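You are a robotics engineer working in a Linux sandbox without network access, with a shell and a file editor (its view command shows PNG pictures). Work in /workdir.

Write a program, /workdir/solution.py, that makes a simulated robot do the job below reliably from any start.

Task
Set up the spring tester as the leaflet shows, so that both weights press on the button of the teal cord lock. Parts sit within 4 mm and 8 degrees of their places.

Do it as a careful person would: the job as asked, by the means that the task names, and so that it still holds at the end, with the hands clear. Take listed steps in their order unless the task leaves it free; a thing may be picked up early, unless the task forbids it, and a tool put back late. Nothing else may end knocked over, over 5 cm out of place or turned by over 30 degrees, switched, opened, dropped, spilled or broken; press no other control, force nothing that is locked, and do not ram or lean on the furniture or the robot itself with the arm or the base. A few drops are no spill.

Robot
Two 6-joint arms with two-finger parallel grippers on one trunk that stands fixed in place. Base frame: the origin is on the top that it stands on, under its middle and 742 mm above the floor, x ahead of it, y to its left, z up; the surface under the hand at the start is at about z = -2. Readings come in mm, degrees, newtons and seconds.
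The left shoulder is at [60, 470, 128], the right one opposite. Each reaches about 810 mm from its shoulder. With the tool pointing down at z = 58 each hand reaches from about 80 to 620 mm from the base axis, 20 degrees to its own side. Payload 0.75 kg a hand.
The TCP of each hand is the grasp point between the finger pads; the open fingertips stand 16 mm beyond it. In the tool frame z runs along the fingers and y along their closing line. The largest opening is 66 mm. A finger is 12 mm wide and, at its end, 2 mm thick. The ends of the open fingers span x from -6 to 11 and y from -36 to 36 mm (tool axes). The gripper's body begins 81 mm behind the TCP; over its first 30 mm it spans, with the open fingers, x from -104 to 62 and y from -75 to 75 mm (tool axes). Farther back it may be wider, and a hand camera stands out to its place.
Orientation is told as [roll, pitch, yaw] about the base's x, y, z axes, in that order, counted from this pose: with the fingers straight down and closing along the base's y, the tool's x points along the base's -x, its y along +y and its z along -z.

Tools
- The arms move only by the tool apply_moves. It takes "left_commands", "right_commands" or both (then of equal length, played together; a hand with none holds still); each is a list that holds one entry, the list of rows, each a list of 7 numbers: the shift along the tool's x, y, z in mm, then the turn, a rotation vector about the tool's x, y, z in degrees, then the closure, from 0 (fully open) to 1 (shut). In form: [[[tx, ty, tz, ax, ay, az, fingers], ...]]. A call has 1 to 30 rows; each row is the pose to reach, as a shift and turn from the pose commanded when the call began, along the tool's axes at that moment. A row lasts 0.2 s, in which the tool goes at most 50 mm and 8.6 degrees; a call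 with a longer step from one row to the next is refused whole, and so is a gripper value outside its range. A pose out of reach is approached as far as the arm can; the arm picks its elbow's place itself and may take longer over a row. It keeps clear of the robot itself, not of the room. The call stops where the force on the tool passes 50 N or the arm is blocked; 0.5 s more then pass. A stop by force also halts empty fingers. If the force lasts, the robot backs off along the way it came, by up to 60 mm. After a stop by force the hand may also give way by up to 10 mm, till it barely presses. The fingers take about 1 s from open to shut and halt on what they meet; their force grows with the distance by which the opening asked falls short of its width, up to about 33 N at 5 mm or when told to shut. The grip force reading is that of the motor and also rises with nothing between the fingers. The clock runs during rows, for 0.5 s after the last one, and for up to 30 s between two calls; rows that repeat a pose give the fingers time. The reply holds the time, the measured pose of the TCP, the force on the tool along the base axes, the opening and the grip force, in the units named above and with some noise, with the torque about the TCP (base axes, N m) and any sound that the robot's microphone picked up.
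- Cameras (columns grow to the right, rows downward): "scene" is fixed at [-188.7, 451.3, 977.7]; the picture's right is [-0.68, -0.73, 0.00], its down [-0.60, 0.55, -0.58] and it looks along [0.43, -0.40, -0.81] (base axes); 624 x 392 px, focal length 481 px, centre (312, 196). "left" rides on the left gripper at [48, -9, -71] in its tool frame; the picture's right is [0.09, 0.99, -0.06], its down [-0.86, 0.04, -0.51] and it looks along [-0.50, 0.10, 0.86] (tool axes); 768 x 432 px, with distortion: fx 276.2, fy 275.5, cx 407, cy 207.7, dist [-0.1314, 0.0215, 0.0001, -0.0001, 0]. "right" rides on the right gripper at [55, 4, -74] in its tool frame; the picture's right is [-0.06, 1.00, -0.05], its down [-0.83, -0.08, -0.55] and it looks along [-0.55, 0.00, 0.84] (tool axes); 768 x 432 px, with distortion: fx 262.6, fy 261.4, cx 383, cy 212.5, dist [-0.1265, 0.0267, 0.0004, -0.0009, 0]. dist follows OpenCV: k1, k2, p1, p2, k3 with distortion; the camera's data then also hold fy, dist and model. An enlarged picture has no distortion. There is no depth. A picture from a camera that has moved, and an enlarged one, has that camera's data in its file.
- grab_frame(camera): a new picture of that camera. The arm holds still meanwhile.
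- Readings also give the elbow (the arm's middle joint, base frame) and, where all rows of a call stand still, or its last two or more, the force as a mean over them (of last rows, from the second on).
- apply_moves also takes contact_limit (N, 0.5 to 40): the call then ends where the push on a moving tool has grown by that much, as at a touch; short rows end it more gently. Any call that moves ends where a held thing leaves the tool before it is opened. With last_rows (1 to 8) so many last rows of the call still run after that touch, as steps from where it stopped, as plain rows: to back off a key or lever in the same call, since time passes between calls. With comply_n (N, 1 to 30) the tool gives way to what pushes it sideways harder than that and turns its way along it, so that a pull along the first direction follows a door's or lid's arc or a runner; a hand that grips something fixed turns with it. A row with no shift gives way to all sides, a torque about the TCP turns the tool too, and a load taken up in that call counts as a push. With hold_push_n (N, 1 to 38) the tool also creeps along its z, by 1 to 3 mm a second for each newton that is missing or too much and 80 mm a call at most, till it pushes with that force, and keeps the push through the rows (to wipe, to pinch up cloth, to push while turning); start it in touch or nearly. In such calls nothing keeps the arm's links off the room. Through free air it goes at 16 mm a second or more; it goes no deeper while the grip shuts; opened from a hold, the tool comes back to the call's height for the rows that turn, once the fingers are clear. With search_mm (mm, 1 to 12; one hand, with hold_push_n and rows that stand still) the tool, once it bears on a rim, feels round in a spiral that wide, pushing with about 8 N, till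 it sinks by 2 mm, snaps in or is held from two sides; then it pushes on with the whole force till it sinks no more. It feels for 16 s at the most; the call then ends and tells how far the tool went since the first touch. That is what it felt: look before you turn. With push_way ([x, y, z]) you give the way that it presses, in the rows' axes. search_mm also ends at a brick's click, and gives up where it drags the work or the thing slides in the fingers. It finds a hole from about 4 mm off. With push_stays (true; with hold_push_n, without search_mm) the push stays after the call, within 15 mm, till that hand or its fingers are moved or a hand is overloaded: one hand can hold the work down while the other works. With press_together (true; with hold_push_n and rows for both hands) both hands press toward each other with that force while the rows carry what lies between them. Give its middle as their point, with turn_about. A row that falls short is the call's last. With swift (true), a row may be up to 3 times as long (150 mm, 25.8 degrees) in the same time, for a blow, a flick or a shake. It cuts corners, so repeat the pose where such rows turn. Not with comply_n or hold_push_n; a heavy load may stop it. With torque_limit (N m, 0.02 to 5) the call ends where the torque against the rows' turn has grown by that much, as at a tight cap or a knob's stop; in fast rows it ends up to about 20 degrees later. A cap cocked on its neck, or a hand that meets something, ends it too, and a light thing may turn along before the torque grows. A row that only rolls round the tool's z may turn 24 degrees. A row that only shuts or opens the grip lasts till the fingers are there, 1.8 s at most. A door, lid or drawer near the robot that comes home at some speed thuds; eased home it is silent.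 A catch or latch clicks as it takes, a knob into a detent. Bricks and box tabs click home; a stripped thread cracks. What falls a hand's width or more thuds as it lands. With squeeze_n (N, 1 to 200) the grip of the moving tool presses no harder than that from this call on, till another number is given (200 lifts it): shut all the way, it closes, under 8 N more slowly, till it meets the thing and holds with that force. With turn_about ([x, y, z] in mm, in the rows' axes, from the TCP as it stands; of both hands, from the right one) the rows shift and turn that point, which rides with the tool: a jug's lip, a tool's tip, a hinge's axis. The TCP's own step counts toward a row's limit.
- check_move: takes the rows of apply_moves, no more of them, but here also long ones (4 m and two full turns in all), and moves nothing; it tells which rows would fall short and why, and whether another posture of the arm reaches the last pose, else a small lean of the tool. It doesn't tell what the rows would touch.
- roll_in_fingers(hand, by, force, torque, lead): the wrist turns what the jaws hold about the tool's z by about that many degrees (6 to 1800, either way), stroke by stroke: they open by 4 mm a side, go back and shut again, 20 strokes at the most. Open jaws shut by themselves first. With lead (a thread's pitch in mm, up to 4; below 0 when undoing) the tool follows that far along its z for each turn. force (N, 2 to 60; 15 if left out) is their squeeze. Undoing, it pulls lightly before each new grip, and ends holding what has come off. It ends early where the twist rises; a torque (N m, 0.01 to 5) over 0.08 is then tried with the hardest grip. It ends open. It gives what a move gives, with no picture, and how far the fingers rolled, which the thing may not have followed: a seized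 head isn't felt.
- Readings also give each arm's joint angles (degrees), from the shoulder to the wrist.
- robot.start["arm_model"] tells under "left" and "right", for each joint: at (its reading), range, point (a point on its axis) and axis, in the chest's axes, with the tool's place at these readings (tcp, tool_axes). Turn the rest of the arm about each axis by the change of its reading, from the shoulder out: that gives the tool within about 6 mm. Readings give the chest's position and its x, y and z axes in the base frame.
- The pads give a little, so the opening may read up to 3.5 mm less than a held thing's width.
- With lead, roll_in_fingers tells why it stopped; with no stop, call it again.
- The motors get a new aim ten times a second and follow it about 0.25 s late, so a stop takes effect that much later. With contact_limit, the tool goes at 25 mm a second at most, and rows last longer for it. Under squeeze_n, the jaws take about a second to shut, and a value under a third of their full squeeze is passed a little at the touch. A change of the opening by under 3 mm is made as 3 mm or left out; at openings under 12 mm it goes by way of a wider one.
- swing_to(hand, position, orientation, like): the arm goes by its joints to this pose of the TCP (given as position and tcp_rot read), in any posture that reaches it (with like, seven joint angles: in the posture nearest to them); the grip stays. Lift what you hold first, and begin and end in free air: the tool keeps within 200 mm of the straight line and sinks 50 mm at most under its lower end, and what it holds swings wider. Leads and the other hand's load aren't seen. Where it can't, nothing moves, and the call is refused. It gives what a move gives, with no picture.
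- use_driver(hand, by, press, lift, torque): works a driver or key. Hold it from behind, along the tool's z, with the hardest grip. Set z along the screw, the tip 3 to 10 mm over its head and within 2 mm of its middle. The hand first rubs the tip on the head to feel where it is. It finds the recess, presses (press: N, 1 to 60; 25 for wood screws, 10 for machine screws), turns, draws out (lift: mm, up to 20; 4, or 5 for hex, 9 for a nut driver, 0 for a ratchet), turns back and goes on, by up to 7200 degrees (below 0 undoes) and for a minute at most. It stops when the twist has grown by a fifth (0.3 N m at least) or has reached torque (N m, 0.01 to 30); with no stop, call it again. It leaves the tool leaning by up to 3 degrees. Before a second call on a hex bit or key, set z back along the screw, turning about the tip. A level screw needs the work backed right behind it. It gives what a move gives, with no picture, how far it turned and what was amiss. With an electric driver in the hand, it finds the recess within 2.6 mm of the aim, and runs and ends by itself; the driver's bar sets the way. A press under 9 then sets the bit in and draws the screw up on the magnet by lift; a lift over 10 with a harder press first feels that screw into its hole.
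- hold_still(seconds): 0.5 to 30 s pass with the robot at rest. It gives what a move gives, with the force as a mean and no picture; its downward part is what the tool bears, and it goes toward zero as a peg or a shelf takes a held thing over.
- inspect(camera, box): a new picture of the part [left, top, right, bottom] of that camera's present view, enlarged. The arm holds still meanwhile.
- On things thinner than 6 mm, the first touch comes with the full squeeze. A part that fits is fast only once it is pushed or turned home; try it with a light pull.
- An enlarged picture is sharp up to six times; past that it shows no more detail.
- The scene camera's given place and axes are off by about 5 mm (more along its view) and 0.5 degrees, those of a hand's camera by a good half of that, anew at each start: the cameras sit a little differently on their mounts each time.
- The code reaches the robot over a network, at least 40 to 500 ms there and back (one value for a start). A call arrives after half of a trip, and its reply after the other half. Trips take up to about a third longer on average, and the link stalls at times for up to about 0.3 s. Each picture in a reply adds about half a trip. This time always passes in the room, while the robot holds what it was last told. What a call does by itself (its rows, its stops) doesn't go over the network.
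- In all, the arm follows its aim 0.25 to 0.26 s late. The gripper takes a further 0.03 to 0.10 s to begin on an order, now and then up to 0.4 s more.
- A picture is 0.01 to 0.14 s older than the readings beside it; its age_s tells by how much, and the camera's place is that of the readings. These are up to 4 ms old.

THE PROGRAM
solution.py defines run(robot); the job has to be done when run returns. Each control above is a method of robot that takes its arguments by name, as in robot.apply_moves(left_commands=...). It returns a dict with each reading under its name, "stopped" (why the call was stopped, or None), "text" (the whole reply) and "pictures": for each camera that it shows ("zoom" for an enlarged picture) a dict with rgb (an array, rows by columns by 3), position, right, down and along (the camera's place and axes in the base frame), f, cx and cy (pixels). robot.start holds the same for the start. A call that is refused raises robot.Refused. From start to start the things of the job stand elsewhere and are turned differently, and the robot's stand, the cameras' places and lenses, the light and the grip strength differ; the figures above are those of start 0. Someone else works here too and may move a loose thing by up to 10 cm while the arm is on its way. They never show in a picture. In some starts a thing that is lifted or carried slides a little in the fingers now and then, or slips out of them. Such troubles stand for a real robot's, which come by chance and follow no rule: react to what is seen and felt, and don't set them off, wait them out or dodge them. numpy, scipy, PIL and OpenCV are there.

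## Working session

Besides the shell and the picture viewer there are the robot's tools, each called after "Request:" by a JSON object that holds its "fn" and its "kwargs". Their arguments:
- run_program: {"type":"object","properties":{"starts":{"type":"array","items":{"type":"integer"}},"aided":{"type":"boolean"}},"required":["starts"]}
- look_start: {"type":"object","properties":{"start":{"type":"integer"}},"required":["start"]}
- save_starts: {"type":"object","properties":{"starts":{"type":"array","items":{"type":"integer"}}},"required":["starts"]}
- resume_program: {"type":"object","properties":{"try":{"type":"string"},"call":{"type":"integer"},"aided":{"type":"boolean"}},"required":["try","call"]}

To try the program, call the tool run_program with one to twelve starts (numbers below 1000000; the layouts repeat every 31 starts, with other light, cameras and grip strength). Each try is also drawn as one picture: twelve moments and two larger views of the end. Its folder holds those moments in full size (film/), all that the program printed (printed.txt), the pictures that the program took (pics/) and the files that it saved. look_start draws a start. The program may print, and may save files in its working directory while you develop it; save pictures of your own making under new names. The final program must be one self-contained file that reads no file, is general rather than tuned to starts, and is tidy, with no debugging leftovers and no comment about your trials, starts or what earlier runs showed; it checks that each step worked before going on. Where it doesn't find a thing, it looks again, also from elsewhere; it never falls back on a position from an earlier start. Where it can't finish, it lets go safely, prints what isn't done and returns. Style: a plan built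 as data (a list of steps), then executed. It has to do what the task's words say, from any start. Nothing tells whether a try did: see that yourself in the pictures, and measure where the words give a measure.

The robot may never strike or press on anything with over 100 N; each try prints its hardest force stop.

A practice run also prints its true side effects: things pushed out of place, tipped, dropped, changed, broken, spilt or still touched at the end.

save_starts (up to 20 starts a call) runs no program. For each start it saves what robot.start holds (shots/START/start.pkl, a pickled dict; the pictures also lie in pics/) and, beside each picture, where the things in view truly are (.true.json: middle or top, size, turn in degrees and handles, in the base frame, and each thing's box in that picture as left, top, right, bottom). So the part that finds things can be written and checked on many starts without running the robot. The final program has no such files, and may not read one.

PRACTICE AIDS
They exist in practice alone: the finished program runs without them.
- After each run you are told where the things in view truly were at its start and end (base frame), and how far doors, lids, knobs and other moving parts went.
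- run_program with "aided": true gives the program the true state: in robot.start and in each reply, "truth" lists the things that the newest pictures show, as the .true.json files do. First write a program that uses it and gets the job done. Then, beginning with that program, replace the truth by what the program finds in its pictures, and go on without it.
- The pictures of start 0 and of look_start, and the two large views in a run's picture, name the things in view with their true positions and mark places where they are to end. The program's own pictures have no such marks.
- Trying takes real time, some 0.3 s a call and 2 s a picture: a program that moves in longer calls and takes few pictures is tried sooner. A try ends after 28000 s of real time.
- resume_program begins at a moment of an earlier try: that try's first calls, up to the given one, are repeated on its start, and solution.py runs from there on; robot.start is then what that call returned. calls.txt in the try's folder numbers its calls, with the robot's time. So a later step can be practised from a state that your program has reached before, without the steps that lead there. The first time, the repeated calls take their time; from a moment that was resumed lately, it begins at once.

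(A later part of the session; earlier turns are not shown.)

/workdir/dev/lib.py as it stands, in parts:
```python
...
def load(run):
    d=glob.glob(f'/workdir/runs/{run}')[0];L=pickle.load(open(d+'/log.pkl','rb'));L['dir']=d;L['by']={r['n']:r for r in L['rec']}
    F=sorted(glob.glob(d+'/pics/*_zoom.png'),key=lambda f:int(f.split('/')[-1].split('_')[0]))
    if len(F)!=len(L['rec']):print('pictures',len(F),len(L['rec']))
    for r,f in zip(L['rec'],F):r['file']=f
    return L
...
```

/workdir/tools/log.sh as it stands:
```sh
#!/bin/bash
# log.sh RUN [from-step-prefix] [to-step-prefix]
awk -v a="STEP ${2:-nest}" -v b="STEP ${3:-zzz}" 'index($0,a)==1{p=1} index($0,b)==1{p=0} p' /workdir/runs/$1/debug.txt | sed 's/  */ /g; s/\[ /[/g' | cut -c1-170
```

Request:
{"fn": "run_program", "kwargs": {"starts": [95,98,99,100,101,102,103,104,105,106], "aided": true}}

```text
start 95: the program ran to its end; ended at 1285 s after 536 calls; force stops 0; side effects: none; picture: runs/029_start95/film.png
truly, at the start (base frame, mm): tester base middle [170.0, -63.0, 6.0], turned -48.0 degrees; brass nest middle [381.0, 81.0, 5.0], turned -73.0 degrees; cord lock middle [322.0, -85.0, 2.0], turned 53.0 degrees; tester post middle [231.0, 282.0, 39.0], turned 127.0 degrees; tester post middle [280.0, 272.0, 39.0], turned 54.0 degrees; guide bridge middle [377.0, -110.0, 4.0], turned 77.0 degrees; push rod middle [175.0, 75.0, 42.0], turned 157.0 degrees; ring weight middle [331.0, -36.0, 6.0], turned 6.0 degrees; ring weight middle [212.0, -189.0, 6.0], turned -50.0 degrees; teal lock button middle [315.0, -94.0, 2.0], slid to -0.0 (shut 0.0, open 4.0); tester rack middle [248.0, 236.0, 8.0], turned -101.0 degrees; large lock barrel middle [283.0, -335.0, 22.0],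 turned -98.0 degrees; leaflet middle [607.0, 55.0, 129.0], turned -91.0 degrees; large lock barrel middle [263.0, -367.0, 22.0], turned -158.0 degrees; barrel rack middle [263.0, -367.0, 6.0], turned -123.0 degrees; large lock barrel middle [242.0, -399.0, 22.0], turned -113.0 degrees
truly, at the end (base frame, mm): tester base middle [170.0, -63.0, 6.0], turned -48.0 degrees; brass nest middle [170.0, -63.0, 17.0], turned -107.0 degrees; cord lock middle [170.0, -63.0, 24.0], turned -21.0 degrees; tester post middle [198.0, -94.0, 35.0], turned 147.0 degrees; tester post middle [142.0, -32.0, 35.0], turned 18.0 degrees; guide bridge middle [170.0, -62.0, 62.0], turned 132.0 degrees; push rod middle [170.0, -62.0, 83.0], turned -53.0 degrees; ring weight middle [171.0, -61.0, 106.0], turned 19.0 degrees; ring weight middle [170.0, -61.0, 88.0], turned -33.0 degrees; large lock barrel middle [242.0, -399.0, 22.0], turned -113.0 degrees; large lock barrel middle [263.0, -367.0, 22.0], turned -158.0 degrees; large lock barrel middle [283.0, -335.0, 22.0], turned -98.0 degrees; leaflet middle [520.0, -528.0, 129.0], turned -101.0 degrees; barrel rack middle [263.0, -367.0, 6.0], turned -123.0 degrees; tester rack middle [247.0, 237.0, 8.0], turned -100.0 degrees
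truly, parts that move: teal lock button slides from 0 (shut) to 4 (open) mm: -0 at the start, -0 to 1.3 on the way, 1.3 at the end
cord lock into the nest, button up: the cord lock can't be made out in the fingers
push rod through the bridge: injected drop
The spring tester is set up.

start 98: the program ran to its end; ended at 1270 s after 614 calls; force stops 0; side effects: none; picture: runs/029_start98/film.png
truly, at the start (base frame, mm): tester base middle [284.0, 76.0, 1.0], turned 11.0 degrees; brass nest middle [92.0, -2.0, 0.0], turned 48.0 degrees; cord lock middle [278.0, -55.0, -3.0], turned 134.0 degrees; tester post middle [253.0, 249.0, 34.0], turned -20.0 degrees; tester post middle [302.0, 259.0, 34.0], turned -114.0 degrees; guide bridge middle [85.0, -158.0, -1.0], turned 54.0 degrees; push rod middle [158.0, 259.0, 38.0], turned -163.0 degrees; ring weight middle [167.0, 49.0, 1.0], turned -160.0 degrees; ring weight middle [376.0, -97.0, 1.0], turned -128.0 degrees; teal lock button middle [286.0, -64.0, -3.0], slid to -0.0 (shut 0.0, open 4.0); leaflet middle [509.0, 201.0, 125.0], turned -78.0 degrees; tester rack middle [286.0, 213.0, 3.0], turned -79.0 degrees; large lock barrel middle [230.0, -355.0, 18.0], turned -22.0 degrees; large lock barrel middle [256.0, -383.0, 18.0], turned -82.0 degrees; barrel rack middle [256.0, -383.0, 1.0], turned -47.0 degrees; large lock barrel middle [282.0, -411.0, 18.0], turned -37.0 degrees
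truly, at the end (base frame, mm): tester base middle [284.0, 76.0, 1.0], turned 11.0 degrees; brass nest middle [284.0, 76.0, 12.0], turned 60.0 degrees; cord lock middle [284.0, 76.0, 20.0], turned 15.0 degrees; tester post middle [325.0, 85.0, 30.0], turned -21.0 degrees; tester post middle [243.0, 68.0, 30.0], turned -136.0 degrees; guide bridge middle [283.0, 76.0, 57.0], turned -169.0 degrees; push rod middle [283.0, 76.0, 78.0], turned 134.0 degrees; ring weight middle [282.0, 76.0, 83.0], turned -176.0 degrees; ring weight middle [282.0, 76.0, 101.0], turned 29.0 degrees; large lock barrel middle [282.0, -411.0, 18.0], turned -37.0 degrees; large lock barrel middle [256.0, -383.0, 18.0], turned -82.0 degrees; large lock barrel middle [230.0, -355.0, 18.0], turned -22.0 degrees; barrel rack middle [256.0, -383.0, 1.0], turned -47.0 degrees; leaflet middle [509.0, 201.0, 125.0], turned -78.0 degrees; tester rack middle [286.0, 213.0, 3.0], turned -79.0 degrees; leaflet middle [615.0, -529.0, 125.0], turned -86.0 degrees
truly, parts that move: teal lock button slides from 0 (shut) to 4 (open) mm: -0 at the start, -0 to 1.3 on the way, 1.3 at the end
bridge onto the posts: the right arm stopped: stopped in row 6 (right hand): the held thing left the tool; the commanded pose is now the measured one
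push rod through the bridge: injected drop
The spring tester is set up.

start 99: the program ran to its end; ended at 6185 s after 1689 calls; force stops 0; side effects: tester rod is still touched; picture: runs/029_start99/film.png
truly, at the start (base frame, mm): tester base middle [138.0, -10.0, 6.0], turned -155.0 degrees; brass nest middle [279.0, -241.0, 5.0], turned -163.0 degrees; cord lock middle [284.0, -55.0, 17.0], turned -26.0 degrees; tester post middle [276.0, 226.0, 39.0], turned -20.0 degrees; tester post middle [323.0, 244.0, 39.0], turned -53.0 degrees; guide bridge middle [282.0, 1.0, 4.0], turned 102.0 degrees; push rod middle [70.0, 116.0, 43.0], turned 176.0 degrees; ring weight middle [405.0, -150.0, 6.0], turned -164.0 degrees; ring weight middle [366.0, 45.0, 6.0], turned 79.0 degrees; teal lock button middle [284.0, -44.0, 17.0], slid to -0.0 (shut 0.0, open 4.0); tester rack middle [314.0, 196.0, 8.0], turned -70.0 degrees; leaflet middle [555.0, 71.0, 130.0], turned -83.0 degrees; large lock barrel middle [252.0, -433.0, 23.0], turned -29.0 degrees; large lock barrel middle [274.0, -464.0, 23.0], turned -89.0 degrees; barrel rack middle [274.0, -464.0, 6.0], turned -54.0 degrees
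truly, at the end (base frame, mm): tester base middle [138.0, -10.0, 6.0], turned -155.0 degrees; brass nest middle [138.0, -10.0, 17.0], turned -123.0 degrees; tester post middle [103.0, -28.0, 36.0], turned -20.0 degrees; tester post middle [176.0, 8.0, 35.0], turned -93.0 degrees; guide bridge middle [147.0, -29.0, 51.0], turned -2.0 degrees; push rod middle [-16.0, 65.0, 16.0], turned -79.0 degrees; ring weight middle [405.0, -150.0, 6.0], turned -164.0 degrees; ring weight middle [366.0, 45.0, 6.0], turned 79.0 degrees; large lock barrel middle [274.0, -464.0, 23.0], turned -89.0 degrees; large lock barrel middle [252.0, -433.0, 23.0], turned -29.0 degrees; large lock barrel middle [297.0, -494.0, 23.0], turned -44.0 degrees; barrel rack middle [274.0, -464.0, 6.0], turned -54.0 degrees; leaflet middle [533.0, -575.0, 130.0], turned -86.0 degrees; tester rack middle [314.0, 197.0, 8.0], turned -69.0 degrees
truly, parts that move: teal lock button slides from 0 (shut) to 4 (open) mm: -0 at the start, -0 to 3.7 on the way, -0 at the end
push rod through the bridge: injected drop
push rod through the bridge: no hand can get at the push rod
push rod through the bridge: the push rod is nowhere to be seen
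push rod through the bridge: the push rod is nowhere to be seen
push rod through the bridge: the push rod is nowhere to be seen
push rod through the bridge: the push rod is nowhere to be seen
push rod through the bridge: the fingers do not hold the push rod
lay the part down: the left arm has no clear way
lay the part down: row 1 steps farther than a row can; nothing moved
Not done: push rod through the bridge; first weight onto the rod; second weight onto the rod; check the tester from the side; take both hands away

start 100: the program ran to its end; ended at 1093 s after 540 calls; force stops 0; side effects: none; picture: runs/029_start100/film.png
truly, at the start (base frame, mm): tester base middle [204.0, -109.0, 5.0], turned 78.0 degrees; brass nest middle [69.0, -153.0, 4.0], turned -78.0 degrees; cord lock middle [253.0, -177.0, 2.0], turned 149.0 degrees; tester post middle [155.0, 224.0, 38.0], turned 45.0 degrees; tester post middle [201.0, 243.0, 38.0], turned 177.0 degrees; guide bridge middle [231.0, 72.0, 3.0], turned 176.0 degrees; push rod middle [321.0, -71.0, 42.0], turned -3.0 degrees; ring weight middle [342.0, -177.0, 5.0], turned -23.0 degrees; ring weight middle [245.0, -274.0, 5.0], turned -108.0 degrees; leaflet middle [497.0, 111.0, 129.0], turned -98.0 degrees; tester rack middle [194.0, 194.0, 7.0], turned -68.0 degrees; teal lock button middle [263.0, -183.0, 2.0], slid to -0.0 (shut 0.0, open 4.0); large lock barrel middle [200.0, -389.0, 22.0], turned -63.0 degrees; large lock barrel middle [201.0, -427.0, 22.0], turned -123.0 degrees; barrel rack middle [201.0, -427.0, 5.0], turned -88.0 degrees; large lock barrel middle [203.0, -464.0, 22.0], turned -78.0 degrees
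truly, at the end (base frame, mm): tester base middle [204.0, -108.0, 5.0], turned 77.0 degrees; brass nest middle [204.0, -108.0, 16.0], turned -92.0 degrees; cord lock middle [204.0, -108.0, 24.0], turned -27.0 degrees; tester post middle [213.0, -67.0, 34.0], turned 86.0 degrees; tester post middle [195.0, -149.0, 34.0], turned -150.0 degrees; guide bridge middle [204.0, -108.0, 61.0], turned -103.0 degrees; push rod middle [204.0, -109.0, 83.0], turned 19.0 degrees; ring weight middle [204.0, -109.0, 87.0], turned -20.0 degrees; ring weight middle [204.0, -109.0, 105.0], turned -88.0 degrees; large lock barrel middle [201.0, -427.0, 22.0], turned -123.0 degrees; large lock barrel middle [200.0, -389.0, 22.0], turned -63.0 degrees; large lock barrel middle [203.0, -464.0, 22.0], turned -78.0 degrees; barrel rack middle [201.0, -427.0, 5.0], turned -88.0 degrees; leaflet middle [494.0, -677.0, 129.0], turned -88.0 degrees; tester rack middle [194.0, 195.0, 7.0], turned -67.0 degrees; leaflet middle [497.0, 111.0, 129.0], turned -98.0 degrees
truly, parts that move: teal lock button slides from 0 (shut) to 4 (open) mm: -0 at the start, -0 to 1.3 on the way, 1.3 at the end
push rod through the bridge: injected drop
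The spring tester is set up.

start 101: the program ran to its end; ended at 2997 s after 1050 calls; force stops 0; side effects: none; picture: runs/029_start101/film.png
truly, at the start (base frame, mm): tester base middle [229.0, 55.0, 5.0], turned -141.0 degrees; brass nest middle [330.0, 150.0, 4.0], turned 39.0 degrees; cord lock middle [91.0, 258.0, 1.0], turned -89.0 degrees; tester post middle [153.0, 240.0, 38.0], turned 155.0 degrees; tester post middle [201.0, 254.0, 38.0], turned -140.0 degrees; guide bridge middle [321.0, -65.0, 3.0], turned 29.0 degrees; push rod middle [291.0, 257.0, 41.0], turned -158.0 degrees; ring weight middle [326.0, -165.0, 5.0], turned -127.0 degrees; ring weight middle [206.0, -213.0, 5.0], turned -89.0 degrees; large lock barrel middle [334.0, -328.0, 21.0], turned -18.0 degrees; leaflet middle [614.0, -492.0, 128.0], turned -98.0 degrees; large lock barrel middle [300.0, -310.0, 21.0], turned -63.0 degrees; barrel rack middle [300.0, -310.0, 5.0], turned -28.0 degrees; leaflet middle [477.0, 259.0, 128.0], turned -71.0 degrees; large lock barrel middle [267.0, -292.0, 21.0], turned -3.0 degrees; button rack middle [372.0, -708.0, 5.0], turned -79.0 degrees
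truly, at the end (base frame, mm): tester base middle [229.0, 55.0, 5.0], turned -141.0 degrees; brass nest middle [229.0, 55.0, 16.0], turned 17.0 degrees; cord lock middle [229.0, 55.0, 23.0], turned 26.0 degrees; tester post middle [196.0, 29.0, 34.0], turned 146.0 degrees; tester post middle [262.0, 82.0, 34.0], turned -148.0 degrees; guide bridge middle [229.0, 55.0, 61.0], turned 39.0 degrees; push rod middle [228.0, 54.0, 82.0], turned 21.0 degrees; ring weight middle [228.0, 53.0, 87.0], turned -73.0 degrees; ring weight middle [228.0, 53.0, 105.0], turned -67.0 degrees; large lock barrel middle [334.0, -328.0, 21.0], turned -18.0 degrees; large lock barrel middle [300.0, -310.0, 21.0], turned -63.0 degrees; leaflet middle [477.0, 259.0, 128.0], turned -71.0 degrees; large lock barrel middle [267.0, -292.0, 21.0], turned -3.0 degrees; barrel rack middle [300.0, -310.0, 5.0], turned -28.0 degrees; leaflet middle [614.0, -492.0, 128.0], turned -98.0 degrees; tester rack middle [190.0, 208.0, 7.0], turned -73.0 degrees
truly, parts that move: teal lock button slides from 0 (shut) to 4 (open) mm: -0 at the start, -0 to 1.2 on the way, 1.2 at the end
push rod through the bridge: injected drop
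push rod through the bridge: the push rod is nowhere to be seen
push rod through the bridge: the push rod is nowhere to be seen
The spring tester is set up.

start 102: the program ran to its end; ended at 1166 s after 558 calls; force stops 0; side effects: none; picture: runs/029_start102/film.png
truly, at the start (base frame, mm): tester base middle [254.0, -49.0, 6.0], turned -156.0 degrees; brass nest middle [125.0, -118.0, 5.0], turned 117.0 degrees; cord lock middle [375.0, -88.0, 2.0], turned 43.0 degrees; tester post middle [174.0, 247.0, 39.0], turned 41.0 degrees; tester post middle [224.0, 246.0, 39.0], turned 47.0 degrees; guide bridge middle [401.0, -150.0, 4.0], turned -7.0 degrees; push rod middle [412.0, 27.0, 42.0], turned 161.0 degrees; ring weight middle [316.0, -242.0, 6.0], turned 9.0 degrees; ring weight middle [378.0, -322.0, 6.0], turned 82.0 degrees; teal lock button middle [367.0, -96.0, 2.0], slid to -0.0 (shut 0.0, open 4.0); leaflet middle [568.0, 66.0, 129.0], turned -90.0 degrees; tester rack middle [198.0, 205.0, 8.0], turned -92.0 degrees; large lock barrel middle [283.0, -479.0, 22.0], turned -83.0 degrees; large lock barrel middle [272.0, -515.0, 22.0], turned -143.0 degrees; barrel rack middle [272.0, -515.0, 6.0], turned -108.0 degrees; large lock barrel middle [260.0, -551.0, 22.0], turned -98.0 degrees
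truly, at the end (base frame, mm): tester base middle [254.0, -49.0, 6.0], turned -156.0 degrees; brass nest middle [254.0, -49.0, 17.0], turned 110.0 degrees; cord lock middle [254.0, -49.0, 24.0], turned -110.0 degrees; tester post middle [216.0, -66.0, 35.0], turned 113.0 degrees; tester post middle [293.0, -31.0, 35.0], turned 33.0 degrees; guide bridge middle [255.0, -48.0, 62.0], turned 24.0 degrees; push rod middle [256.0, -49.0, 83.0], turned 145.0 degrees; ring weight middle [256.0, -49.0, 88.0], turned 52.0 degrees; ring weight middle [257.0, -49.0, 106.0], turned -177.0 degrees; large lock barrel middle [283.0, -479.0, 22.0], turned -83.0 degrees; large lock barrel middle [272.0, -515.0, 22.0], turned -143.0 degrees; large lock barrel middle [260.0, -551.0, 22.0], turned -98.0 degrees; barrel rack middle [272.0, -515.0, 6.0], turned -108.0 degrees; tester rack middle [198.0, 205.0, 8.0], turned -91.0 degrees
truly, parts that move: teal lock button slides from 0 (shut) to 4 (open) mm: -0 at the start, -0 to 1.2 on the way, 1.2 at the end
push rod through the bridge: injected drop
first weight onto the rod: the right arm stopped: stopped in row 6 (right hand): the held thing left the tool; the commanded pose is now the measured one
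The spring tester is set up.

start 103: the program ran to its end; ended at 1196 s after 580 calls; force stops 0; side effects: none; picture: runs/029_start103/film.png
truly, at the start (base frame, mm): tester base middle [310.0, 131.0, 6.0], turned -113.0 degrees; brass nest middle [129.0, 80.0, 5.0], turned -144.0 degrees; cord lock middle [411.0, 33.0, 2.0], turned 45.0 degrees; tester post middle [175.0, 297.0, 39.0], turned 25.0 degrees; tester post middle [210.0, 334.0, 39.0], turned 78.0 degrees; guide bridge middle [309.0, -41.0, 4.0], turned 76.0 degrees; push rod middle [233.0, -72.0, 42.0], turned -47.0 degrees; ring weight middle [403.0, -110.0, 6.0], turned -79.0 degrees; ring weight middle [47.0, -108.0, 6.0], turned 32.0 degrees; teal lock button middle [403.0, 25.0, 2.0], slid to -0.0 (shut 0.0, open 4.0); tester rack middle [223.0, 286.0, 8.0], turned -43.0 degrees; leaflet middle [589.0, 133.0, 129.0], turned -93.0 degrees; large lock barrel middle [175.0, -377.0, 22.0], turned -9.0 degrees; large lock barrel middle [206.0, -398.0, 22.0], turned -69.0 degrees; barrel rack middle [206.0, -398.0, 6.0], turned -34.0 degrees; large lock barrel middle [238.0, -419.0, 22.0], turned -24.0 degrees
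truly, at the end (base frame, mm): tester base middle [310.0, 131.0, 6.0], turned -113.0 degrees; brass nest middle [310.0, 131.0, 17.0], turned -143.0 degrees; cord lock middle [310.0, 132.0, 24.0], turned 21.0 degrees; tester post middle [293.0, 93.0, 35.0], turned 135.0 degrees; tester post middle [326.0, 170.0, 35.0], turned 144.0 degrees; guide bridge middle [309.0, 131.0, 62.0], turned 67.0 degrees; push rod middle [309.0, 131.0, 83.0], turned 1.0 degrees; ring weight middle [308.0, 131.0, 106.0], turned -44.0 degrees; ring weight middle [308.0, 132.0, 88.0], turned 71.0 degrees; large lock barrel middle [238.0, -419.0, 22.0], turned -24.0 degrees; large lock barrel middle [206.0, -398.0, 22.0], turned -69.0 degrees; large lock barrel middle [175.0, -377.0, 22.0], turned -9.0 degrees; barrel rack middle [206.0, -398.0, 6.0], turned -34.0 degrees; leaflet middle [505.0, -569.0, 129.0], turned -45.0 degrees; tester rack middle [223.0, 287.0, 8.0], turned -44.0 degrees; teal lock button middle [310.0, 132.0, 34.0], slid to 1.3 (shut 0.0, open 4.0)
truly, parts that move: teal lock button slides from 0 (shut) to 4 (open) mm: -0 at the start, -0 to 1.3 on the way, 1.3 at the end
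push rod through the bridge: injected drop
The spring tester is set up.

start 104: the program ran to its end; ended at 1043 s after 553 calls; force stops 0; side effects: none; picture: runs/029_start104/film.png
truly, at the start (base frame, mm): tester base middle [261.0, -78.0, 7.0], turned 70.0 degrees; brass nest middle [124.0, -80.0, 6.0], turned -99.0 degrees; cord lock middle [319.0, -101.0, 4.0], turned -170.0 degrees; tester post middle [321.0, 200.0, 40.0], turned -147.0 degrees; tester post middle [370.0, 192.0, 40.0], turned 98.0 degrees; guide bridge middle [279.0, -243.0, 5.0], turned -159.0 degrees; push rod middle [212.0, 175.0, 44.0], turned -166.0 degrees; ring weight middle [62.0, -263.0, 8.0], turned -146.0 degrees; ring weight middle [168.0, -219.0, 8.0], turned 101.0 degrees; teal lock button middle [330.0, -99.0, 4.0], slid to -0.0 (shut 0.0, open 4.0); tester rack middle [338.0, 155.0, 9.0], turned -100.0 degrees; leaflet middle [560.0, -102.0, 131.0], turned -98.0 degrees; barrel rack middle [254.0, -476.0, 7.0], turned -98.0 degrees; large lock barrel middle [249.0, -513.0, 24.0], turned -88.0 degrees
truly, at the end (base frame, mm): tester base middle [261.0, -78.0, 7.0], turned 70.0 degrees; brass nest middle [261.0, -78.0, 18.0], turned -87.0 degrees; cord lock middle [261.0, -78.0, 26.0], turned 41.0 degrees; tester post middle [276.0, -39.0, 36.0], turned -168.0 degrees; tester post middle [248.0, -118.0, 36.0], turned 80.0 degrees; guide bridge middle [262.0, -78.0, 63.0], turned -109.0 degrees; push rod middle [261.0, -78.0, 85.0], turned 165.0 degrees; ring weight middle [260.0, -78.0, 108.0], turned -166.0 degrees; ring weight middle [260.0, -78.0, 89.0], turned 97.0 degrees; large lock barrel middle [259.0, -438.0, 24.0], turned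 -73.0 degrees; large lock barrel middle [254.0, -476.0, 24.0], turned -133.0 degrees; large lock barrel middle [249.0, -513.0, 24.0], turned -88.0 degrees; barrel rack middle [254.0, -476.0, 7.0], turned -98.0 degrees; tester rack middle [338.0, 154.0, 9.0], turned -100.0 degrees; leaflet middle [473.0, -726.0, 131.0], turned -113.0 degrees
truly, parts that move: teal lock button slides from 0 (shut) to 4 (open) mm: -0 at the start, -0 to 1.3 on the way, 1.3 at the end
push rod through the bridge: injected drop
The spring tester is set up.

start 105: the program ran to its end; ended at 6314 s after 1900 calls; force stops 0; side effects: none; picture: runs/029_start105/film.png
truly, at the start (base frame, mm): tester base middle [258.0, 35.0, 1.0], turned 80.0 degrees; cord lock middle [262.0, -120.0, -3.0], turned 176.0 degrees; tester post middle [290.0, 274.0, 34.0], turned 64.0 degrees; tester post middle [338.0, 259.0, 34.0], turned 105.0 degrees; guide bridge middle [298.0, -134.0, -1.0], turned 55.0 degrees; push rod middle [61.0, 207.0, 37.0], turned 70.0 degrees; ring weight middle [81.0, 130.0, 1.0], turned -50.0 degrees; ring weight middle [358.0, 34.0, 1.0], turned -14.0 degrees; teal lock button middle [273.0, -121.0, -3.0], slid to -0.0 (shut 0.0, open 4.0); leaflet middle [539.0, 18.0, 124.0], turned -83.0 degrees; tester rack middle [302.0, 226.0, 3.0], turned -107.0 degrees; large lock barrel middle [297.0, -348.0, 17.0], turned -49.0 degrees; large lock barrel middle [307.0, -385.0, 17.0], turned -109.0 degrees; barrel rack middle [307.0, -385.0, 1.0], turned -74.0 degrees; large lock barrel middle [317.0, -421.0, 17.0], turned -64.0 degrees
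truly, at the end (base frame, mm): tester base middle [258.0, 35.0, 1.0], turned 80.0 degrees; brass nest middle [258.0, 35.0, 12.0], turned 19.0 degrees; cord lock middle [257.0, 35.0, 20.0], turned 5.0 degrees; tester post middle [265.0, 77.0, 30.0], turned 59.0 degrees; tester post middle [250.0, -6.0, 30.0], turned 72.0 degrees; guide bridge middle [258.0, 35.0, 57.0], turned 80.0 degrees; push rod middle [260.0, 28.0, 109.0], turned 100.0 degrees; ring weight middle [81.0, 130.0, 1.0], turned -50.0 degrees; ring weight middle [358.0, 34.0, 1.0], turned -14.0 degrees; large lock barrel middle [317.0, -421.0, 17.0], turned -64.0 degrees; large lock barrel middle [307.0, -385.0, 17.0], turned -109.0 degrees; large lock barrel middle [297.0, -348.0, 17.0], turned -49.0 degrees; barrel rack middle [307.0, -385.0, 1.0], turned -74.0 degrees; leaflet middle [563.0, -546.0, 124.0], turned -122.0 degrees; tester rack middle [301.0, 227.0, 3.0], turned -106.0 degrees
truly, parts that move: teal lock button slides from 0 (shut) to 4 (open) mm: -0 at the start, -0 to 0.1 on the way, -0 at the end
first post into the base: the left arm stopped: stopped in row 3 (left hand): the held thing left the tool; the commanded pose is now the measured one
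push rod through the bridge: injected drop
push rod through the bridge: the push rod is nowhere to be seen
push rod through the bridge: the push rod is nowhere to be seen
push rod through the bridge: the push rod is nowhere to be seen
push rod through the bridge: the push rod is nowhere to be seen
push rod through the bridge: the push rod is nowhere to be seen
push rod through the bridge: the push rod is nowhere to be seen
Not done: push rod through the bridge; first weight onto the rod; second weight onto the rod; check the tester from the side; take both hands away

start 106: the program ran to its end; ended at 1078 s after 561 calls; force stops 0; side effects: none; picture: runs/029_start106/film.png
truly, at the start (base frame, mm): tester base middle [288.0, 24.0, 5.0], turned -160.0 degrees; brass nest middle [99.0, -74.0, 4.0], turned -86.0 degrees; cord lock middle [114.0, 66.0, 1.0], turned 24.0 degrees; tester post middle [234.0, 191.0, 38.0], turned 89.0 degrees; tester post middle [280.0, 208.0, 38.0], turned 178.0 degrees; guide bridge middle [233.0, -125.0, 3.0], turned -162.0 degrees; push rod middle [221.0, 296.0, 41.0], turned -148.0 degrees; ring weight middle [77.0, -259.0, 5.0], turned 179.0 degrees; ring weight middle [335.0, -215.0, 5.0], turned 92.0 degrees; leaflet middle [502.0, 91.0, 128.0], turned -78.0 degrees; tester rack middle [272.0, 160.0, 7.0], turned -70.0 degrees; large lock barrel middle [246.0, -404.0, 21.0], turned -20.0 degrees; large lock barrel middle [272.0, -431.0, 21.0], turned -80.0 degrees; barrel rack middle [272.0, -431.0, 5.0], turned -45.0 degrees; large lock barrel middle [299.0, -457.0, 21.0], turned -35.0 degrees
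truly, at the end (base frame, mm): tester base middle [288.0, 24.0, 5.0], turned -160.0 degrees; brass nest middle [287.0, 24.0, 16.0], turned -62.0 degrees; cord lock middle [287.0, 24.0, 23.0], turned -53.0 degrees; tester post middle [248.0, 9.0, 34.0], turned 74.0 degrees; tester post middle [327.0, 38.0, 34.0], turned 163.0 degrees; guide bridge middle [288.0, 24.0, 61.0], turned -160.0 degrees; push rod middle [289.0, 24.0, 82.0], turned 156.0 degrees; ring weight middle [289.0, 24.0, 105.0], turned -102.0 degrees; ring weight middle [290.0, 24.0, 87.0], turned 111.0 degrees; large lock barrel middle [299.0, -457.0, 21.0], turned -35.0 degrees; large lock barrel middle [272.0, -431.0, 21.0], turned -80.0 degrees; large lock barrel middle [246.0, -404.0, 21.0], turned -20.0 degrees; barrel rack middle [272.0, -431.0, 5.0], turned -45.0 degrees; leaflet middle [531.0, -606.0, 128.0], turned -109.0 degrees; tester rack middle [271.0, 162.0, 7.0], turned -70.0 degrees
truly, parts that move: teal lock button slides from 0 (shut) to 4 (open) mm: -0 at the start, -0 to 1.2 on the way, 1.2 at the end
push rod through the bridge: injected drop
The spring tester is set up.
```

```bash
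cd /workdir && tools/log.sh 029_start99 "push rod" | grep -v -E "^ examine [0-9]+ push rod (-|0\.[0-3])" | grep -v "^ go" | head -70; tail -n 22 runs/029_start99/debug.txt | sed 's/  */ /g'
```

```text
STEP push rod through the bridge call 386 t 858.2 cpu 170
 plan push rod left 0.3 lean 8.0 [-84. -75. 102. -7. 63. 83.] None 1.2 s
 sight 390 push rod True 0.74 [-0.15 -2. -0.37 -0.11 0.22 -0.01] at [77.3 114.5 44.8] z[0.01 0.01 1. ] err [7.3 -1.5 1.8]
 plan push rod left 0.2 lean 8.0 [-84. -74. 101. -7. 63. 83.] None 1.3 s
 settle 1 [-0.12 0.18 0.15] [0.07 -0.01 -0.1 ]
 line 392 [-0.56 -0.05 -0.24] [-0.7, 1.3, -1.1]
 settle 0 [-0.56 -0.05 -0.24] [0.15 0.01 -0.04]
 grip 398 4 0.7 [0.1 0.36 0.03 0.31 -0.21 -0.03] 9.6 at [76.5 115.6 83.3] z[0.02 0. 1. ] err [7.5 -1.4 2.3]
 FAULT push rod 14 24 [120. 52. 246.]
 TROUBLE 399 injected drop
 SEEK push rod
 examine 549 push rod 0.4 at [438.1 223.7 14.9] z[-0.94 -0.11 -0.33] err [306.1 185.7 -5.1]
 examine 557 push rod 0.49 at [88.6 -373.5 11.8] z[-0. -1. -0.05] err [-43.4 -411.5 -8.2]
 plan push rod left inf lean 48.0 [-89. 20. -0. -177. 64. 177.] None 11.9 s
 TROUBLE 559 no hand can get at the push rod
 SEEK push rod
 examine 617 push rod 0.4 at [138.1 40.5 21.2] z[0.67 -0.53 0.52] err [6.1 2.5 1.2]
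 examine 640 push rod 0.45 at [140.3 33.4 20.8] z[-0.38 0.81 0.46] err [8.3 -4.6 0.8]
 TROUBLE 748 the push rod is nowhere to be seen
 SEEK push rod
 examine 928 push rod 0.41 at [132.5 48.5 18.2] z[-0.53 0.84 -0.12] err [0.5 10.5 -1.8]
 TROUBLE 930 the push rod is nowhere to be seen
 SEEK push rod
 examine 1037 push rod 0.4 at [458.2 12.1 21.3] z[-0.93 -0.1 -0.35] err [326.2 -25.9 1.3]
 sync 1061 left [-0.4 -0.01 -0. ] 1.099999999999909
 examine 1109 push rod 0.44 at [138. 36.5 25.3] z[0.5 -0.78 0.38] err [6. -1.5 5.3]
 TROUBLE 1112 the push rod is nowhere to be seen
 SEEK push rod
 examine 1171 push rod 0.41 at [137.6 40.8 21.3] z[0.67 -0.54 0.51] err [5.6 2.8 1.3]
 examine 1246 push rod 0.52 at [139. 38. 19.9] z[0.53 -0.84 0.12] err [7. -0. -0.1]
 plan push rod right 26.6 lean -7.0 [83. -39. 56. -5. 80. -38.] (array([245.58, -53.58, 33.14]), array([0.67, -0.67, -0.33])) 10.1 s
 sight 1250 push rod True 0.69 [1.38 0.65 2.73 0.03 0.02 0.1 ] at [140.4 38.6 22.6] z[0.53 -0.84 0.12] err [8.4 0.6 2.6]
 sight 1251 base True 0.83 [-0.57 1.23 0.79 0.16 -0.12 -0.24] at [147. -9.4 9.1] z[0. 0. 1.] err [9. 0.6 3.1]
 plan push rod right 26.1 lean -7.0 [83. -39. 56. -5. 80. -38.] (array([245.58, -53.58, 33.14]), array([0.67, -0.67, -0.33])) 10.2 s
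 settle 2 [0.12 -0.51 -0.5 ] [-0.16 0.08 -0.08]
 line 1254 [0.55 0.19 -1.15] [0.6, 0.1, -0.7]
 settle 1 [-0.25 -0.2 -0.62] [0.06 0.08 -0.1 ]
 grip 1260 4 0.63 [0.03 0.45 -0.16 0.01 0.09 0.61] 9.6 at [139.8 37.4 64.7] z[0.52 -0.84 0.12] err [8.8 0.4 2.7]
 grip 1263 4 0.66 [0.13 -0. -0.07 -0. 0. -0.12] 9.6 at [277.5 -85.2 49. ] z[0.67 -0.67 -0.32] err [7.5 -0.2 2. ]
 line 1264 [0.73 0.01 0.96] [3.2, 3.7, 0.0]
 line 1265 [-0.17 -0.78 2.24] [-3.8, -3.0, -0.4]
 line 1266 [0.77 0. 0.24] [-0.1, -0.1, -0.9]
 line 1267 [-0.72 -1.18 1.31] [-2.7, -1.8, -1.0]
 line 1268 [0.12 -0.3 1.83] [-4.8, -5.3, -0.1]
 line 1269 [-0.01 0.18 1.14] [0.6, 2.3, 0.7]
 line 1270 [0.71 0.86 3.46] [-2.6, -2.7, 1.3]
 line 1271 [1.26 1.93 5.89] [-4.7, -5.7, 4.1]
 plan push rod right 22.0 lean 64.0 [34. -41. 88. 63. 80. -136.] None 10.0 s
 sight 1276 push rod True 0.77 [-0.5 -0.9 -0.49 -0.52 -0.58 1.72] at [276.8 -82.9 18.3] z[0.7 -0.64 -0.32] err [8.8 -0.9 2.3]
 plan push rod right 20.0 lean 63.0 [35. -40. 86. 61. 81. -136.] None 9.7 s
 settle 0 [0.13 -0.34 -0.03] [0.45 0.13 -1.97]
 line 1277 [0.42 -2.34 -0.16] [-2.5, -1.7, 0.8]
 settle 6 [0.42 -0.91 -0.45] [0.11 -0.1 0.13]
 grip 1288 4 0.66 [-0.3 0.05 -0.06 0.09 -0.02 0.09] 9.6 at [277.1 -83.2 67.8] z[0.7 -0.64 -0.31] err [8.1 -1.2 1.8]
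 sight 1292 base True 0.36 [-0.76 -0.66 -0.9 0.12 -0.82 0.14] at [146.7 -10. 8.2] z[-0.01 0. 1. ] err [8.7 0. 2.2]
 grip 1293 4 0.69 [0.16 0.02 -0.2 -0.05 0.08 -0.05] 9.6 at [207.2 -30.9 130.8] z[-0. 0.01 1. ] err [8.2 -0.9 1.8]
 line 1294 [0.57 0.06 0.14] [0.2, 1.2, -1.9]
 line 1295 [0.5 1.01 0.98] [3.2, 4.6, -0.1]
 sight 1297 base False 0.08 [0.4 0.61 0.06 -0.05 0.04 0.18] at [147.1 -9.4 8.8] z[-0.01 0. 1. ] err [9.1 0.6 2.8]
 grip 1298 4 0.75 [0.09 0.05 -0.15 -0.04 -0.04 -0.04] 9.6 at [146.1 -8.7 122.8] z[-0.02 -0. 1. ] err [8.1 -0.7 2.8]
 settle 1 [-0.17 0.16 1.12] [0.04 -0.14 0.07]
 line 1300 [-0.22 0.27 0.81] [0.5, 0.1, -0.2]
 line 1301 [-0.34 0.59 -0.23] [-0.5, -2.9, -2.6]
 line 1302 [1.09 0.18 -0.44] [-0.5, 0.4, -2.0]
 line 1303 [0.48 0.31 -0.87] [0.0, -0.1, -1.1]
 line 1304 [0.47 0.04 -1.32] [0.6, -0.8, -2.2]
 line 1305 [0.5 1.25 0.46] [3.9, 7.3, 0.3]
 line 1306 [0.4 0.3 -1.44] [-0.6, -2.8, -2.7]
 line 1307 [0.02 0.7 -0.04] [2.4, 2.8, -0.1]
 sight 1312 base True 0.42 [0.05 0.32 -0.34 0.03 -0.01 -0.01] at [146.8 -9.7 8.4] z[-0.01 0. 1. ] err [8.8 0.3 2.4]
 examine 1656 push rod 0.04 at [140.6 -15.3 87.8] z[-0. -0.03 1. ] err [156.6 -80.3 70.8]
 examine 1657 push rod 0.26 at [57.2 4.6 15.7] z[-0.87 -0.21 0.45] err [ 73.2 -60.4 -1.3]
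 examine 1658 push rod 0.18 at [121.4 15.1 41.3] z[ 0.41 -0.8 0.43] err [137.4 -49.9 24.3]
 examine 1659 push rod 0.02 at [ 98.6 604.3 21.6] z[ 0.82 0.48 -0.31] err [114.6 539.3 4.6]
 examine 1660 push rod 0.6 at [-9.5 65.8 19.1] z[ 0.94 -0.03 -0.33] err [6.5 0.8 2.1]
 plan push rod left 28.4 lean 41.0 [-76. -57. 104. -55. 58. 147.] (array([211.02, 132. , 33.14]), array([-0.95, 0. , -0.33])) 9.8 s
 go 1662 left [25. 69. 77.] [-76. -64. 101. -51. 63. 138.] off [ 0.1 -0.6 0.2]
 sight 1664 push rod True 0.7 [ 1.82 -3.96 -0.33 -0.01 -0.17 -0.35] at [-7.7 61.9 18.8] z[ 0.94 -0.04 -0.33] err [ 8.3 -3.1 1.8]
 plan push rod left 33.1 lean 24.0 [ -83. -66. 128. -119. 35. -152.] (array([211.02, 132. , 33.14]), array([-0.95, 0. , -0.33])) 10.0 s
 go 1668 left [22. 71. 75.] [ -83. -76. 126. -98. 30. -175.] off [-0.1 1.7 -3.8]
 sight 1670 push rod True 0.69 [ 0.2 0.21 0.74 -0.03 -0.78 0.34] at [-7.5 62.1 19.5] z[ 0.95 -0.04 -0.31] err [ 8.5 -2.9 2.5]
 plan push rod left 32.8 lean 23.0 [ -83. -66. 128. -119. 34. -151.] (array([211.02, 132. , 33.14]), array([-0.95, 0. , -0.33])) 9.6 s
 settle 2 [ 0.76 -0.41 0.18] [-0.14 -0.07 0.19]
 line 1673 [ 0.68 0.48 31.33] [0.4, -1.7, 3.3]
 settle 6 [-0.32 5.82 23.99] [1.07 0.05 0.15]
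 TROUBLE 1681 the fingers do not hold the push rod
STEP lay the part down call 1681 t 6146.3 cpu 3519
 TROUBLE 1681 the left arm has no clear way
STEP take both hands away call 1683 t 6152.5 cpu 3524
 go 1684 right [ 320. -423. 330.] [ 11. -93. 75. -1. 110. 12.] off [-0.7 0.7 0.2]
 go 1689 left [320. 423. 330.] [-11. -94. 74. 1. 111. -10.] off [-2. -0.9 1.3]
END call 1689 t 6184.8 cpu 3524
```

View /workdir/runs/029_start99/film.png

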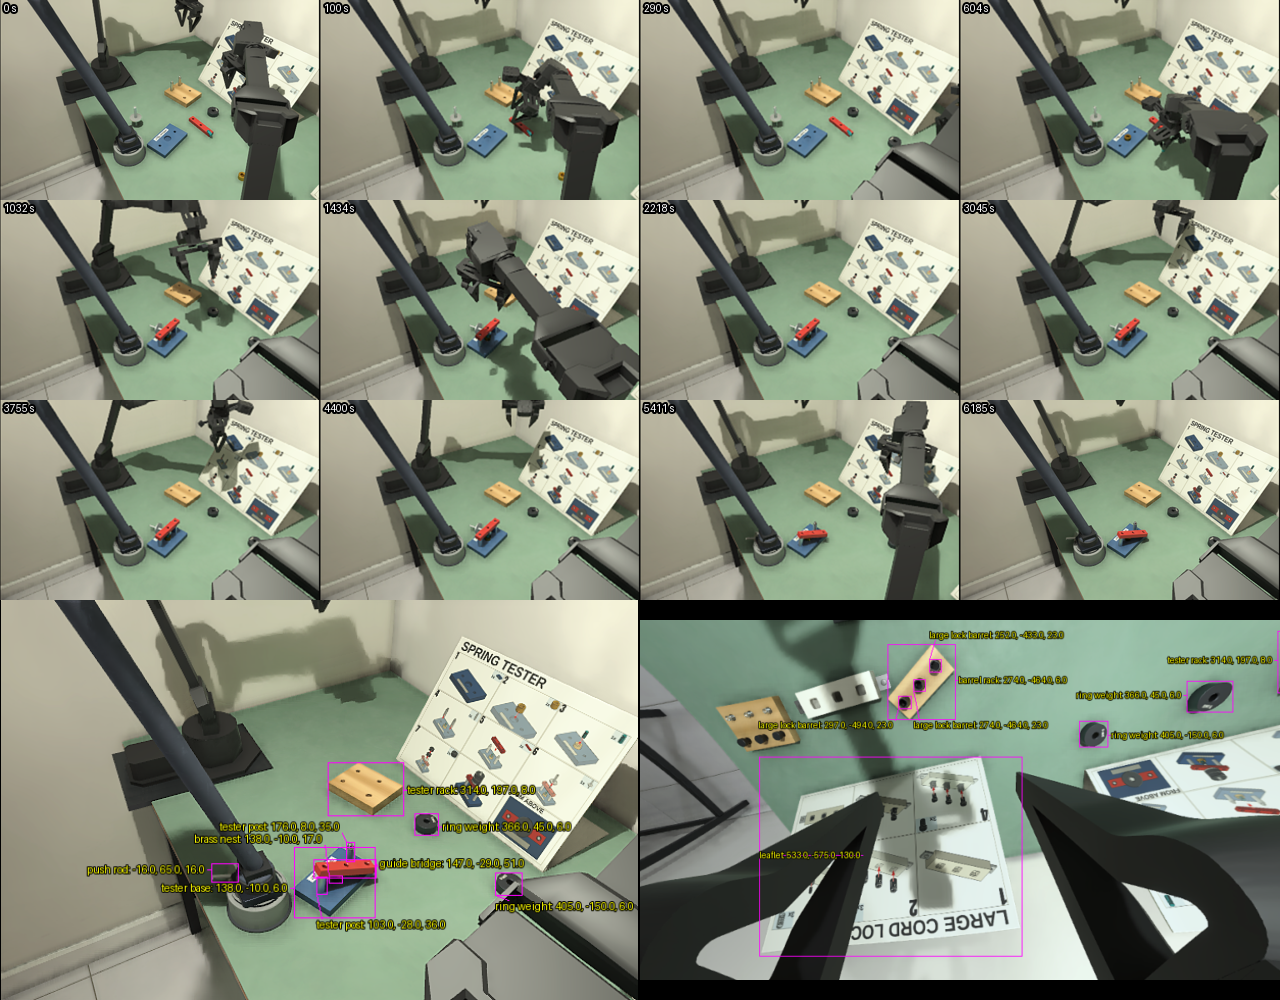

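```bash
cd /workdir && grep -n -A14 "sight 1312" runs/029_start99/debug.txt | sed 's/  */ /g'; python3 - <<'E'
import pickle,numpy as np
np.set_printoptions(suppress=True,precision=0,linewidth=200)
L=pickle.load(open('/workdir/runs/029_start99/log.pkl','rb'))
for m in L['mot']:
  if 1306<m['n']<1325:
    print(m['n'],m['side'],'q0',m['q0'],'q1',m['q1'],'aim end',m['aims'][-1],m['f'],len(m['aims']))
for r in L['rec']:
  if 1296<r['n']<1330:print(r['n'],r['opening'],r['tool'][:3,3],[(t['name'],t['centre']) for t in r['truth'] if t['name'] in('push rod','guide bridge')])
E
cat dev/lib.py | head -60
```

```text
915: sight 1312 base True 0.42 [ 0.05 0.32 -0.34 0.03 -0.01 -0.01] at [146.8 -9.7 8.4] z[-0.01 0. 1. ] err [8.8 0.3 2.4]
916- sight 1313 push rod False 0.05 [ 0.37 -2.12 1.11 0.83 1.54 -0.03] at [146.8 -11.7 92.4] z[ 0.02 -0.01 1. ] err [ 123.8 -175.7 71.4]
917- plan push rod right 0.3 lean 8.0 [ 83. -58. 70. -8. 76. 60.] None 1.4 s
918- go 1314 right [146. -9. 171.] [ 83. -59. 64. -8. 83. 59.] off [ 0.9 -0.2 -0.3]
919- sight 1316 push rod False 0.13 [-2.05 -5.06 -3.27 -0.15 0.04 -0.05] at [143.8 -14.6 85.1] z[-0.01 0. 1. ] err [ 120.8 -178.6 64.1]
920- SEEK push rod
921- go 1318 right [ 99. -104. 274.] [ 90. -80. 72. -10. 94. 59.] off [-2.8 -0. -2. ]
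922- examine 1321 push rod 0.07 at [150.6 -11.1 88.2] z[-0. 0. 1.] err [ 127.6 -175.1 67.2]
923- examine 1322 push rod 0.11 at [ 406. -370.1 23. ] z[-0.45 -0.79 0.42] err [ 383. -534.1 2. ]
924- examine 1323 push rod 0.65 at [ 30.6 164.9 23.2] z[-0.84 -0.29 0.46] err [7.6 0.9 2.2]
925- examine 1324 push rod 0.11 at [447.5 4.8 41.9] z[ 0.02 -0. 1. ] err [ 424.5 -159.2 20.9]
926- examine 1325 push rod 0.09 at [436.9 52.3 42.8] z[ 0.03 -0.01 1. ] err [ 413.9 -111.7 21.8]
927- plan push rod left 2.9 lean 48.0 [-120. -53. 92. 31. 91. -150.] None 0.9 s
928- go 1326 right [ 320. -423. 330.] [ 11. -94. 75. -1. 110. 12.] off [-2.1 1.6 -0.4]
929- go 1328 left [ -2. 154. 82.] [-120. -56. 90. 31. 96. -147.] off [-2.4 -2. -1.8]
1307 right q0 [ 62. -51.  73.  43.  83.  69.] q1 [ 62. -51.  73.  43.  82.  69.] aim end [ 62. -52.  73.  44.  82.  69.] [2.4, 2.8, -0.1] 3
1308 right q0 [ 62. -51.  73.  43.  82.  69.] q1 [ 62. -51.  73.  43.  82.  69.] aim end [ 62. -52.  73.  44.  82.  69.] [-1.5, -1.6, 0.1] 6
1309 right q0 [ 62. -51.  73.  43.  82.  69.] q1 [ 62. -54.  68.  43.  88.  74.] aim end [ 62. -55.  68.  43.  88.  75.] [4.1, 4.5, -0.4] 12
1310 right q0 [ 62. -54.  68.  43.  88.  74.] q1 [ 62. -54.  68.  43.  88.  75.] aim end [ 62. -55.  67.  43.  88.  74.] [1.2, 1.7, -0.2] 4
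1314 right q0 [ 62. -54.  68.  43.  88.  75.] q1 [ 83. -59.  64.  -8.  83.  59.] aim end [ 83. -60.  63.  -8.  83.  59.] [1.4, -0.6, -0.1] 23
1317 right q0 [ 83. -59.  64.  -8.  83.  59.] q1 [ 83. -59.  64.  -8.  83.  59.] aim end [ 83. -60.  63.  -8.  83.  59.] [-0.4, -3.5, -3.6] 3
1318 right q0 [ 83. -59.  64.  -8.  83.  59.] q1 [ 90. -80.  72. -10.  94.  59.] aim end [ 89. -81.  72. -10.  94.  59.] [-0.1, 1.0, 0.3] 10
1297 9.6 [157. -12. 148.] [('guide bridge', [148.0, -26.0, 51.0]), ('push rod', [138.0, -8.0, 120.0])]
1298 9.6 [157. -12. 148.] [('guide bridge', [148.0, -26.0, 51.0]), ('push rod', [138.0, -8.0, 120.0])]
1312 21.1 [158. -11. 162.] [('guide bridge', [147.0, -26.0, 51.0]), ('push rod', [23.0, 164.0, 21.0])]
1313 21.1 [158. -11. 162.] [('guide bridge', [147.0, -26.0, 51.0]), ('push rod', [23.0, 164.0, 21.0])]
1316 21.1 [147.  -9. 170.] [('guide bridge', [147.0, -26.0, 51.0]), ('push rod', [23.0, 164.0, 21.0])]
1320 66.0 [  96. -104.  272.] [('guide bridge', [147.0, -26.0, 51.0]), ('push rod', [23.0, 164.0, 21.0])]
1321 66.0 [  96. -104.  272.] [('guide bridge', [147.0, -26.0, 51.0]), ('push rod', [23.0, 164.0, 21.0])]
1322 66.0 [  96. -104.  272.] [('guide bridge', [147.0, -26.0, 51.0]), ('push rod', [23.0, 164.0, 21.0])]
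1323 66.0 [  96. -104.  272.] [('guide bridge', [147.0, -26.0, 51.0]), ('push rod', [23.0, 164.0, 21.0])]
1324 66.0 [  96. -104.  272.] [('guide bridge', [147.0, -26.0, 51.0]), ('push rod', [23.0, 164.0, 21.0])]
1325 66.0 [  96. -104.  272.] [('guide bridge', [147.0, -26.0, 51.0]), ('push rod', [23.0, 164.0, 21.0])]
import glob,pickle,json,sys,time
for _f in sorted(glob.glob('/workdir/src/*.py')): exec(compile(open(_f).read(),_f,'exec'))
np.set_printoptions(suppress=True,precision=2,linewidth=200)
from PIL import Image
def sv(name,ims,cols=1,scale=1):
    h=max(i.shape[0] for i in ims);w=max(i.shape[1] for i in ims)
    M=np.zeros((h*((len(ims)+cols-1)//cols),w*cols,3),np.uint8)
    for k,i in enumerate(ims):M[k//cols*h:k//cols*h+i.shape[0],k%cols*w:k%cols*w+i.shape[1]]=i
    if scale!=1:M=cv2.resize(M,None,fx=scale,fy=scale,interpolation=cv2.INTER_AREA)
    Image.fromarray(M).save(name)
def crop(v,shape,pose,size=400,txt='',blockers=(),gamma=.65,dots=True):
    c=v.project(carry(pose,shape.corners));m=(c.min(0)+c.max(0))/2;h=min((c.max(0)-c.min(0)).max()*.58+3,450)
    k=size/2/h;M=np.array([[k,0,size/2-k*m[0]],[0,k,size/2-k*m[1]]])
    im=cv2.warpAffine((255*(v.image/255)**gamma).astype('u1'),M,(size,size),flags=cv2.INTER_CUBIC)
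    if dots:
        p,n,_=v.outline(shape,pose,blockers)
        for u in (v.project(carry(pose,p))-m)*k+size/2: cv2.circle(im,tuple(np.round(u*16).astype(int).tolist()),10,(255,0,255),-1,cv2.LINE_AA,4)
    cv2.putText(im,txt,(3,14),0,.45,(255,255,0),1,cv2.LINE_AA)
    return im
KIND={k.name:k for k in(BASE,RACK,BRIDGE,WEIGHT,ROD,NEST,POST,LOCK)}
SH={'tester base':BASE,'brass nest':NEST,'cord lock':LOCK,'tester post':POST,'guide bridge':BRIDGE,'push rod':ROD,'ring weight':WEIGHT,'tester rack':RACK}
SH={k:v.shape for k,v in SH.items()}
def true_pose(x,truth=()):
    sh=SH[x['name']]
    if x['name']=='cord lock':
        b=[t for t in truth if t['name']=='teal lock button']
        ax=-unit(np.array(b[0]['axis'])) if b else -turn(Z*x['yaw'])[:,0]
        return frame(swing(Z,ax),np.array(x['centre'])-8*ax)
    return frame(turn(Z*x['yaw']),np.array(x['centre'])-sh.middle[2]*Z)
def level(shape,pose): return shift(carry(pose,shape.middle))

def load(run):
    d=glob.glob(f'/workdir/runs/{run}')[0];L=pickle.load(open(d+'/log.pkl','rb'));L['dir']=d;L['by']={r['n']:r for r in L['rec']}
    F=sorted(glob.glob(d+'/pics/*_zoom.png'),key=lambda f:int(f.split('/')[-1].split('_')[0]))
    if len(F)!=len(L['rec']):print('pictures',len(F),len(L['rec']))
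    for r,f in zip(L['rec'],F):r['file']=f
    return L
def view_of(L,n):
    r=L['by'][n];p=dict(r['pic']);p['rgb']=np.array(Image.open(r['file']).convert('RGB'))
    return View(p,r['camera'],(finger_shape(r['opening']),r['tool']),r['greens'] if 'greens' in r else [r['green']]),r
def blockers_of(f): return [(KIND[k].shape if isinstance(k,str) else Shape(*k),p) for k,p in f['blockers']]
def kind_of(f): return replace(KIND[f['kind']],shape=Shape(*f['shape'])) if 'shape' in f else KIND[f['kind']]
class Fake:
    def __init__(s,start): s.start=start
def job_of(L):
    j=Job(Fake(L['start']));w=j.world;S=L['survey']
    for a,(o,m) in zip(j.arms,L['cal']):
        a.offsets,a.mount=o,m;a.q=a.solve(frame(TOOL_DOWN,(320,.9*a.shoulder[1],330)))
    for t,(n,p,s) in zip(w.things,S['things']):t.pose,t.score=p,s
    w.seen,w.bare,w.room,w.leaflets,w.table,w.mapped=S['seen'],S['bare'],S['room'].astype(float),S['leaflets'],S['table'],True
    return j
```

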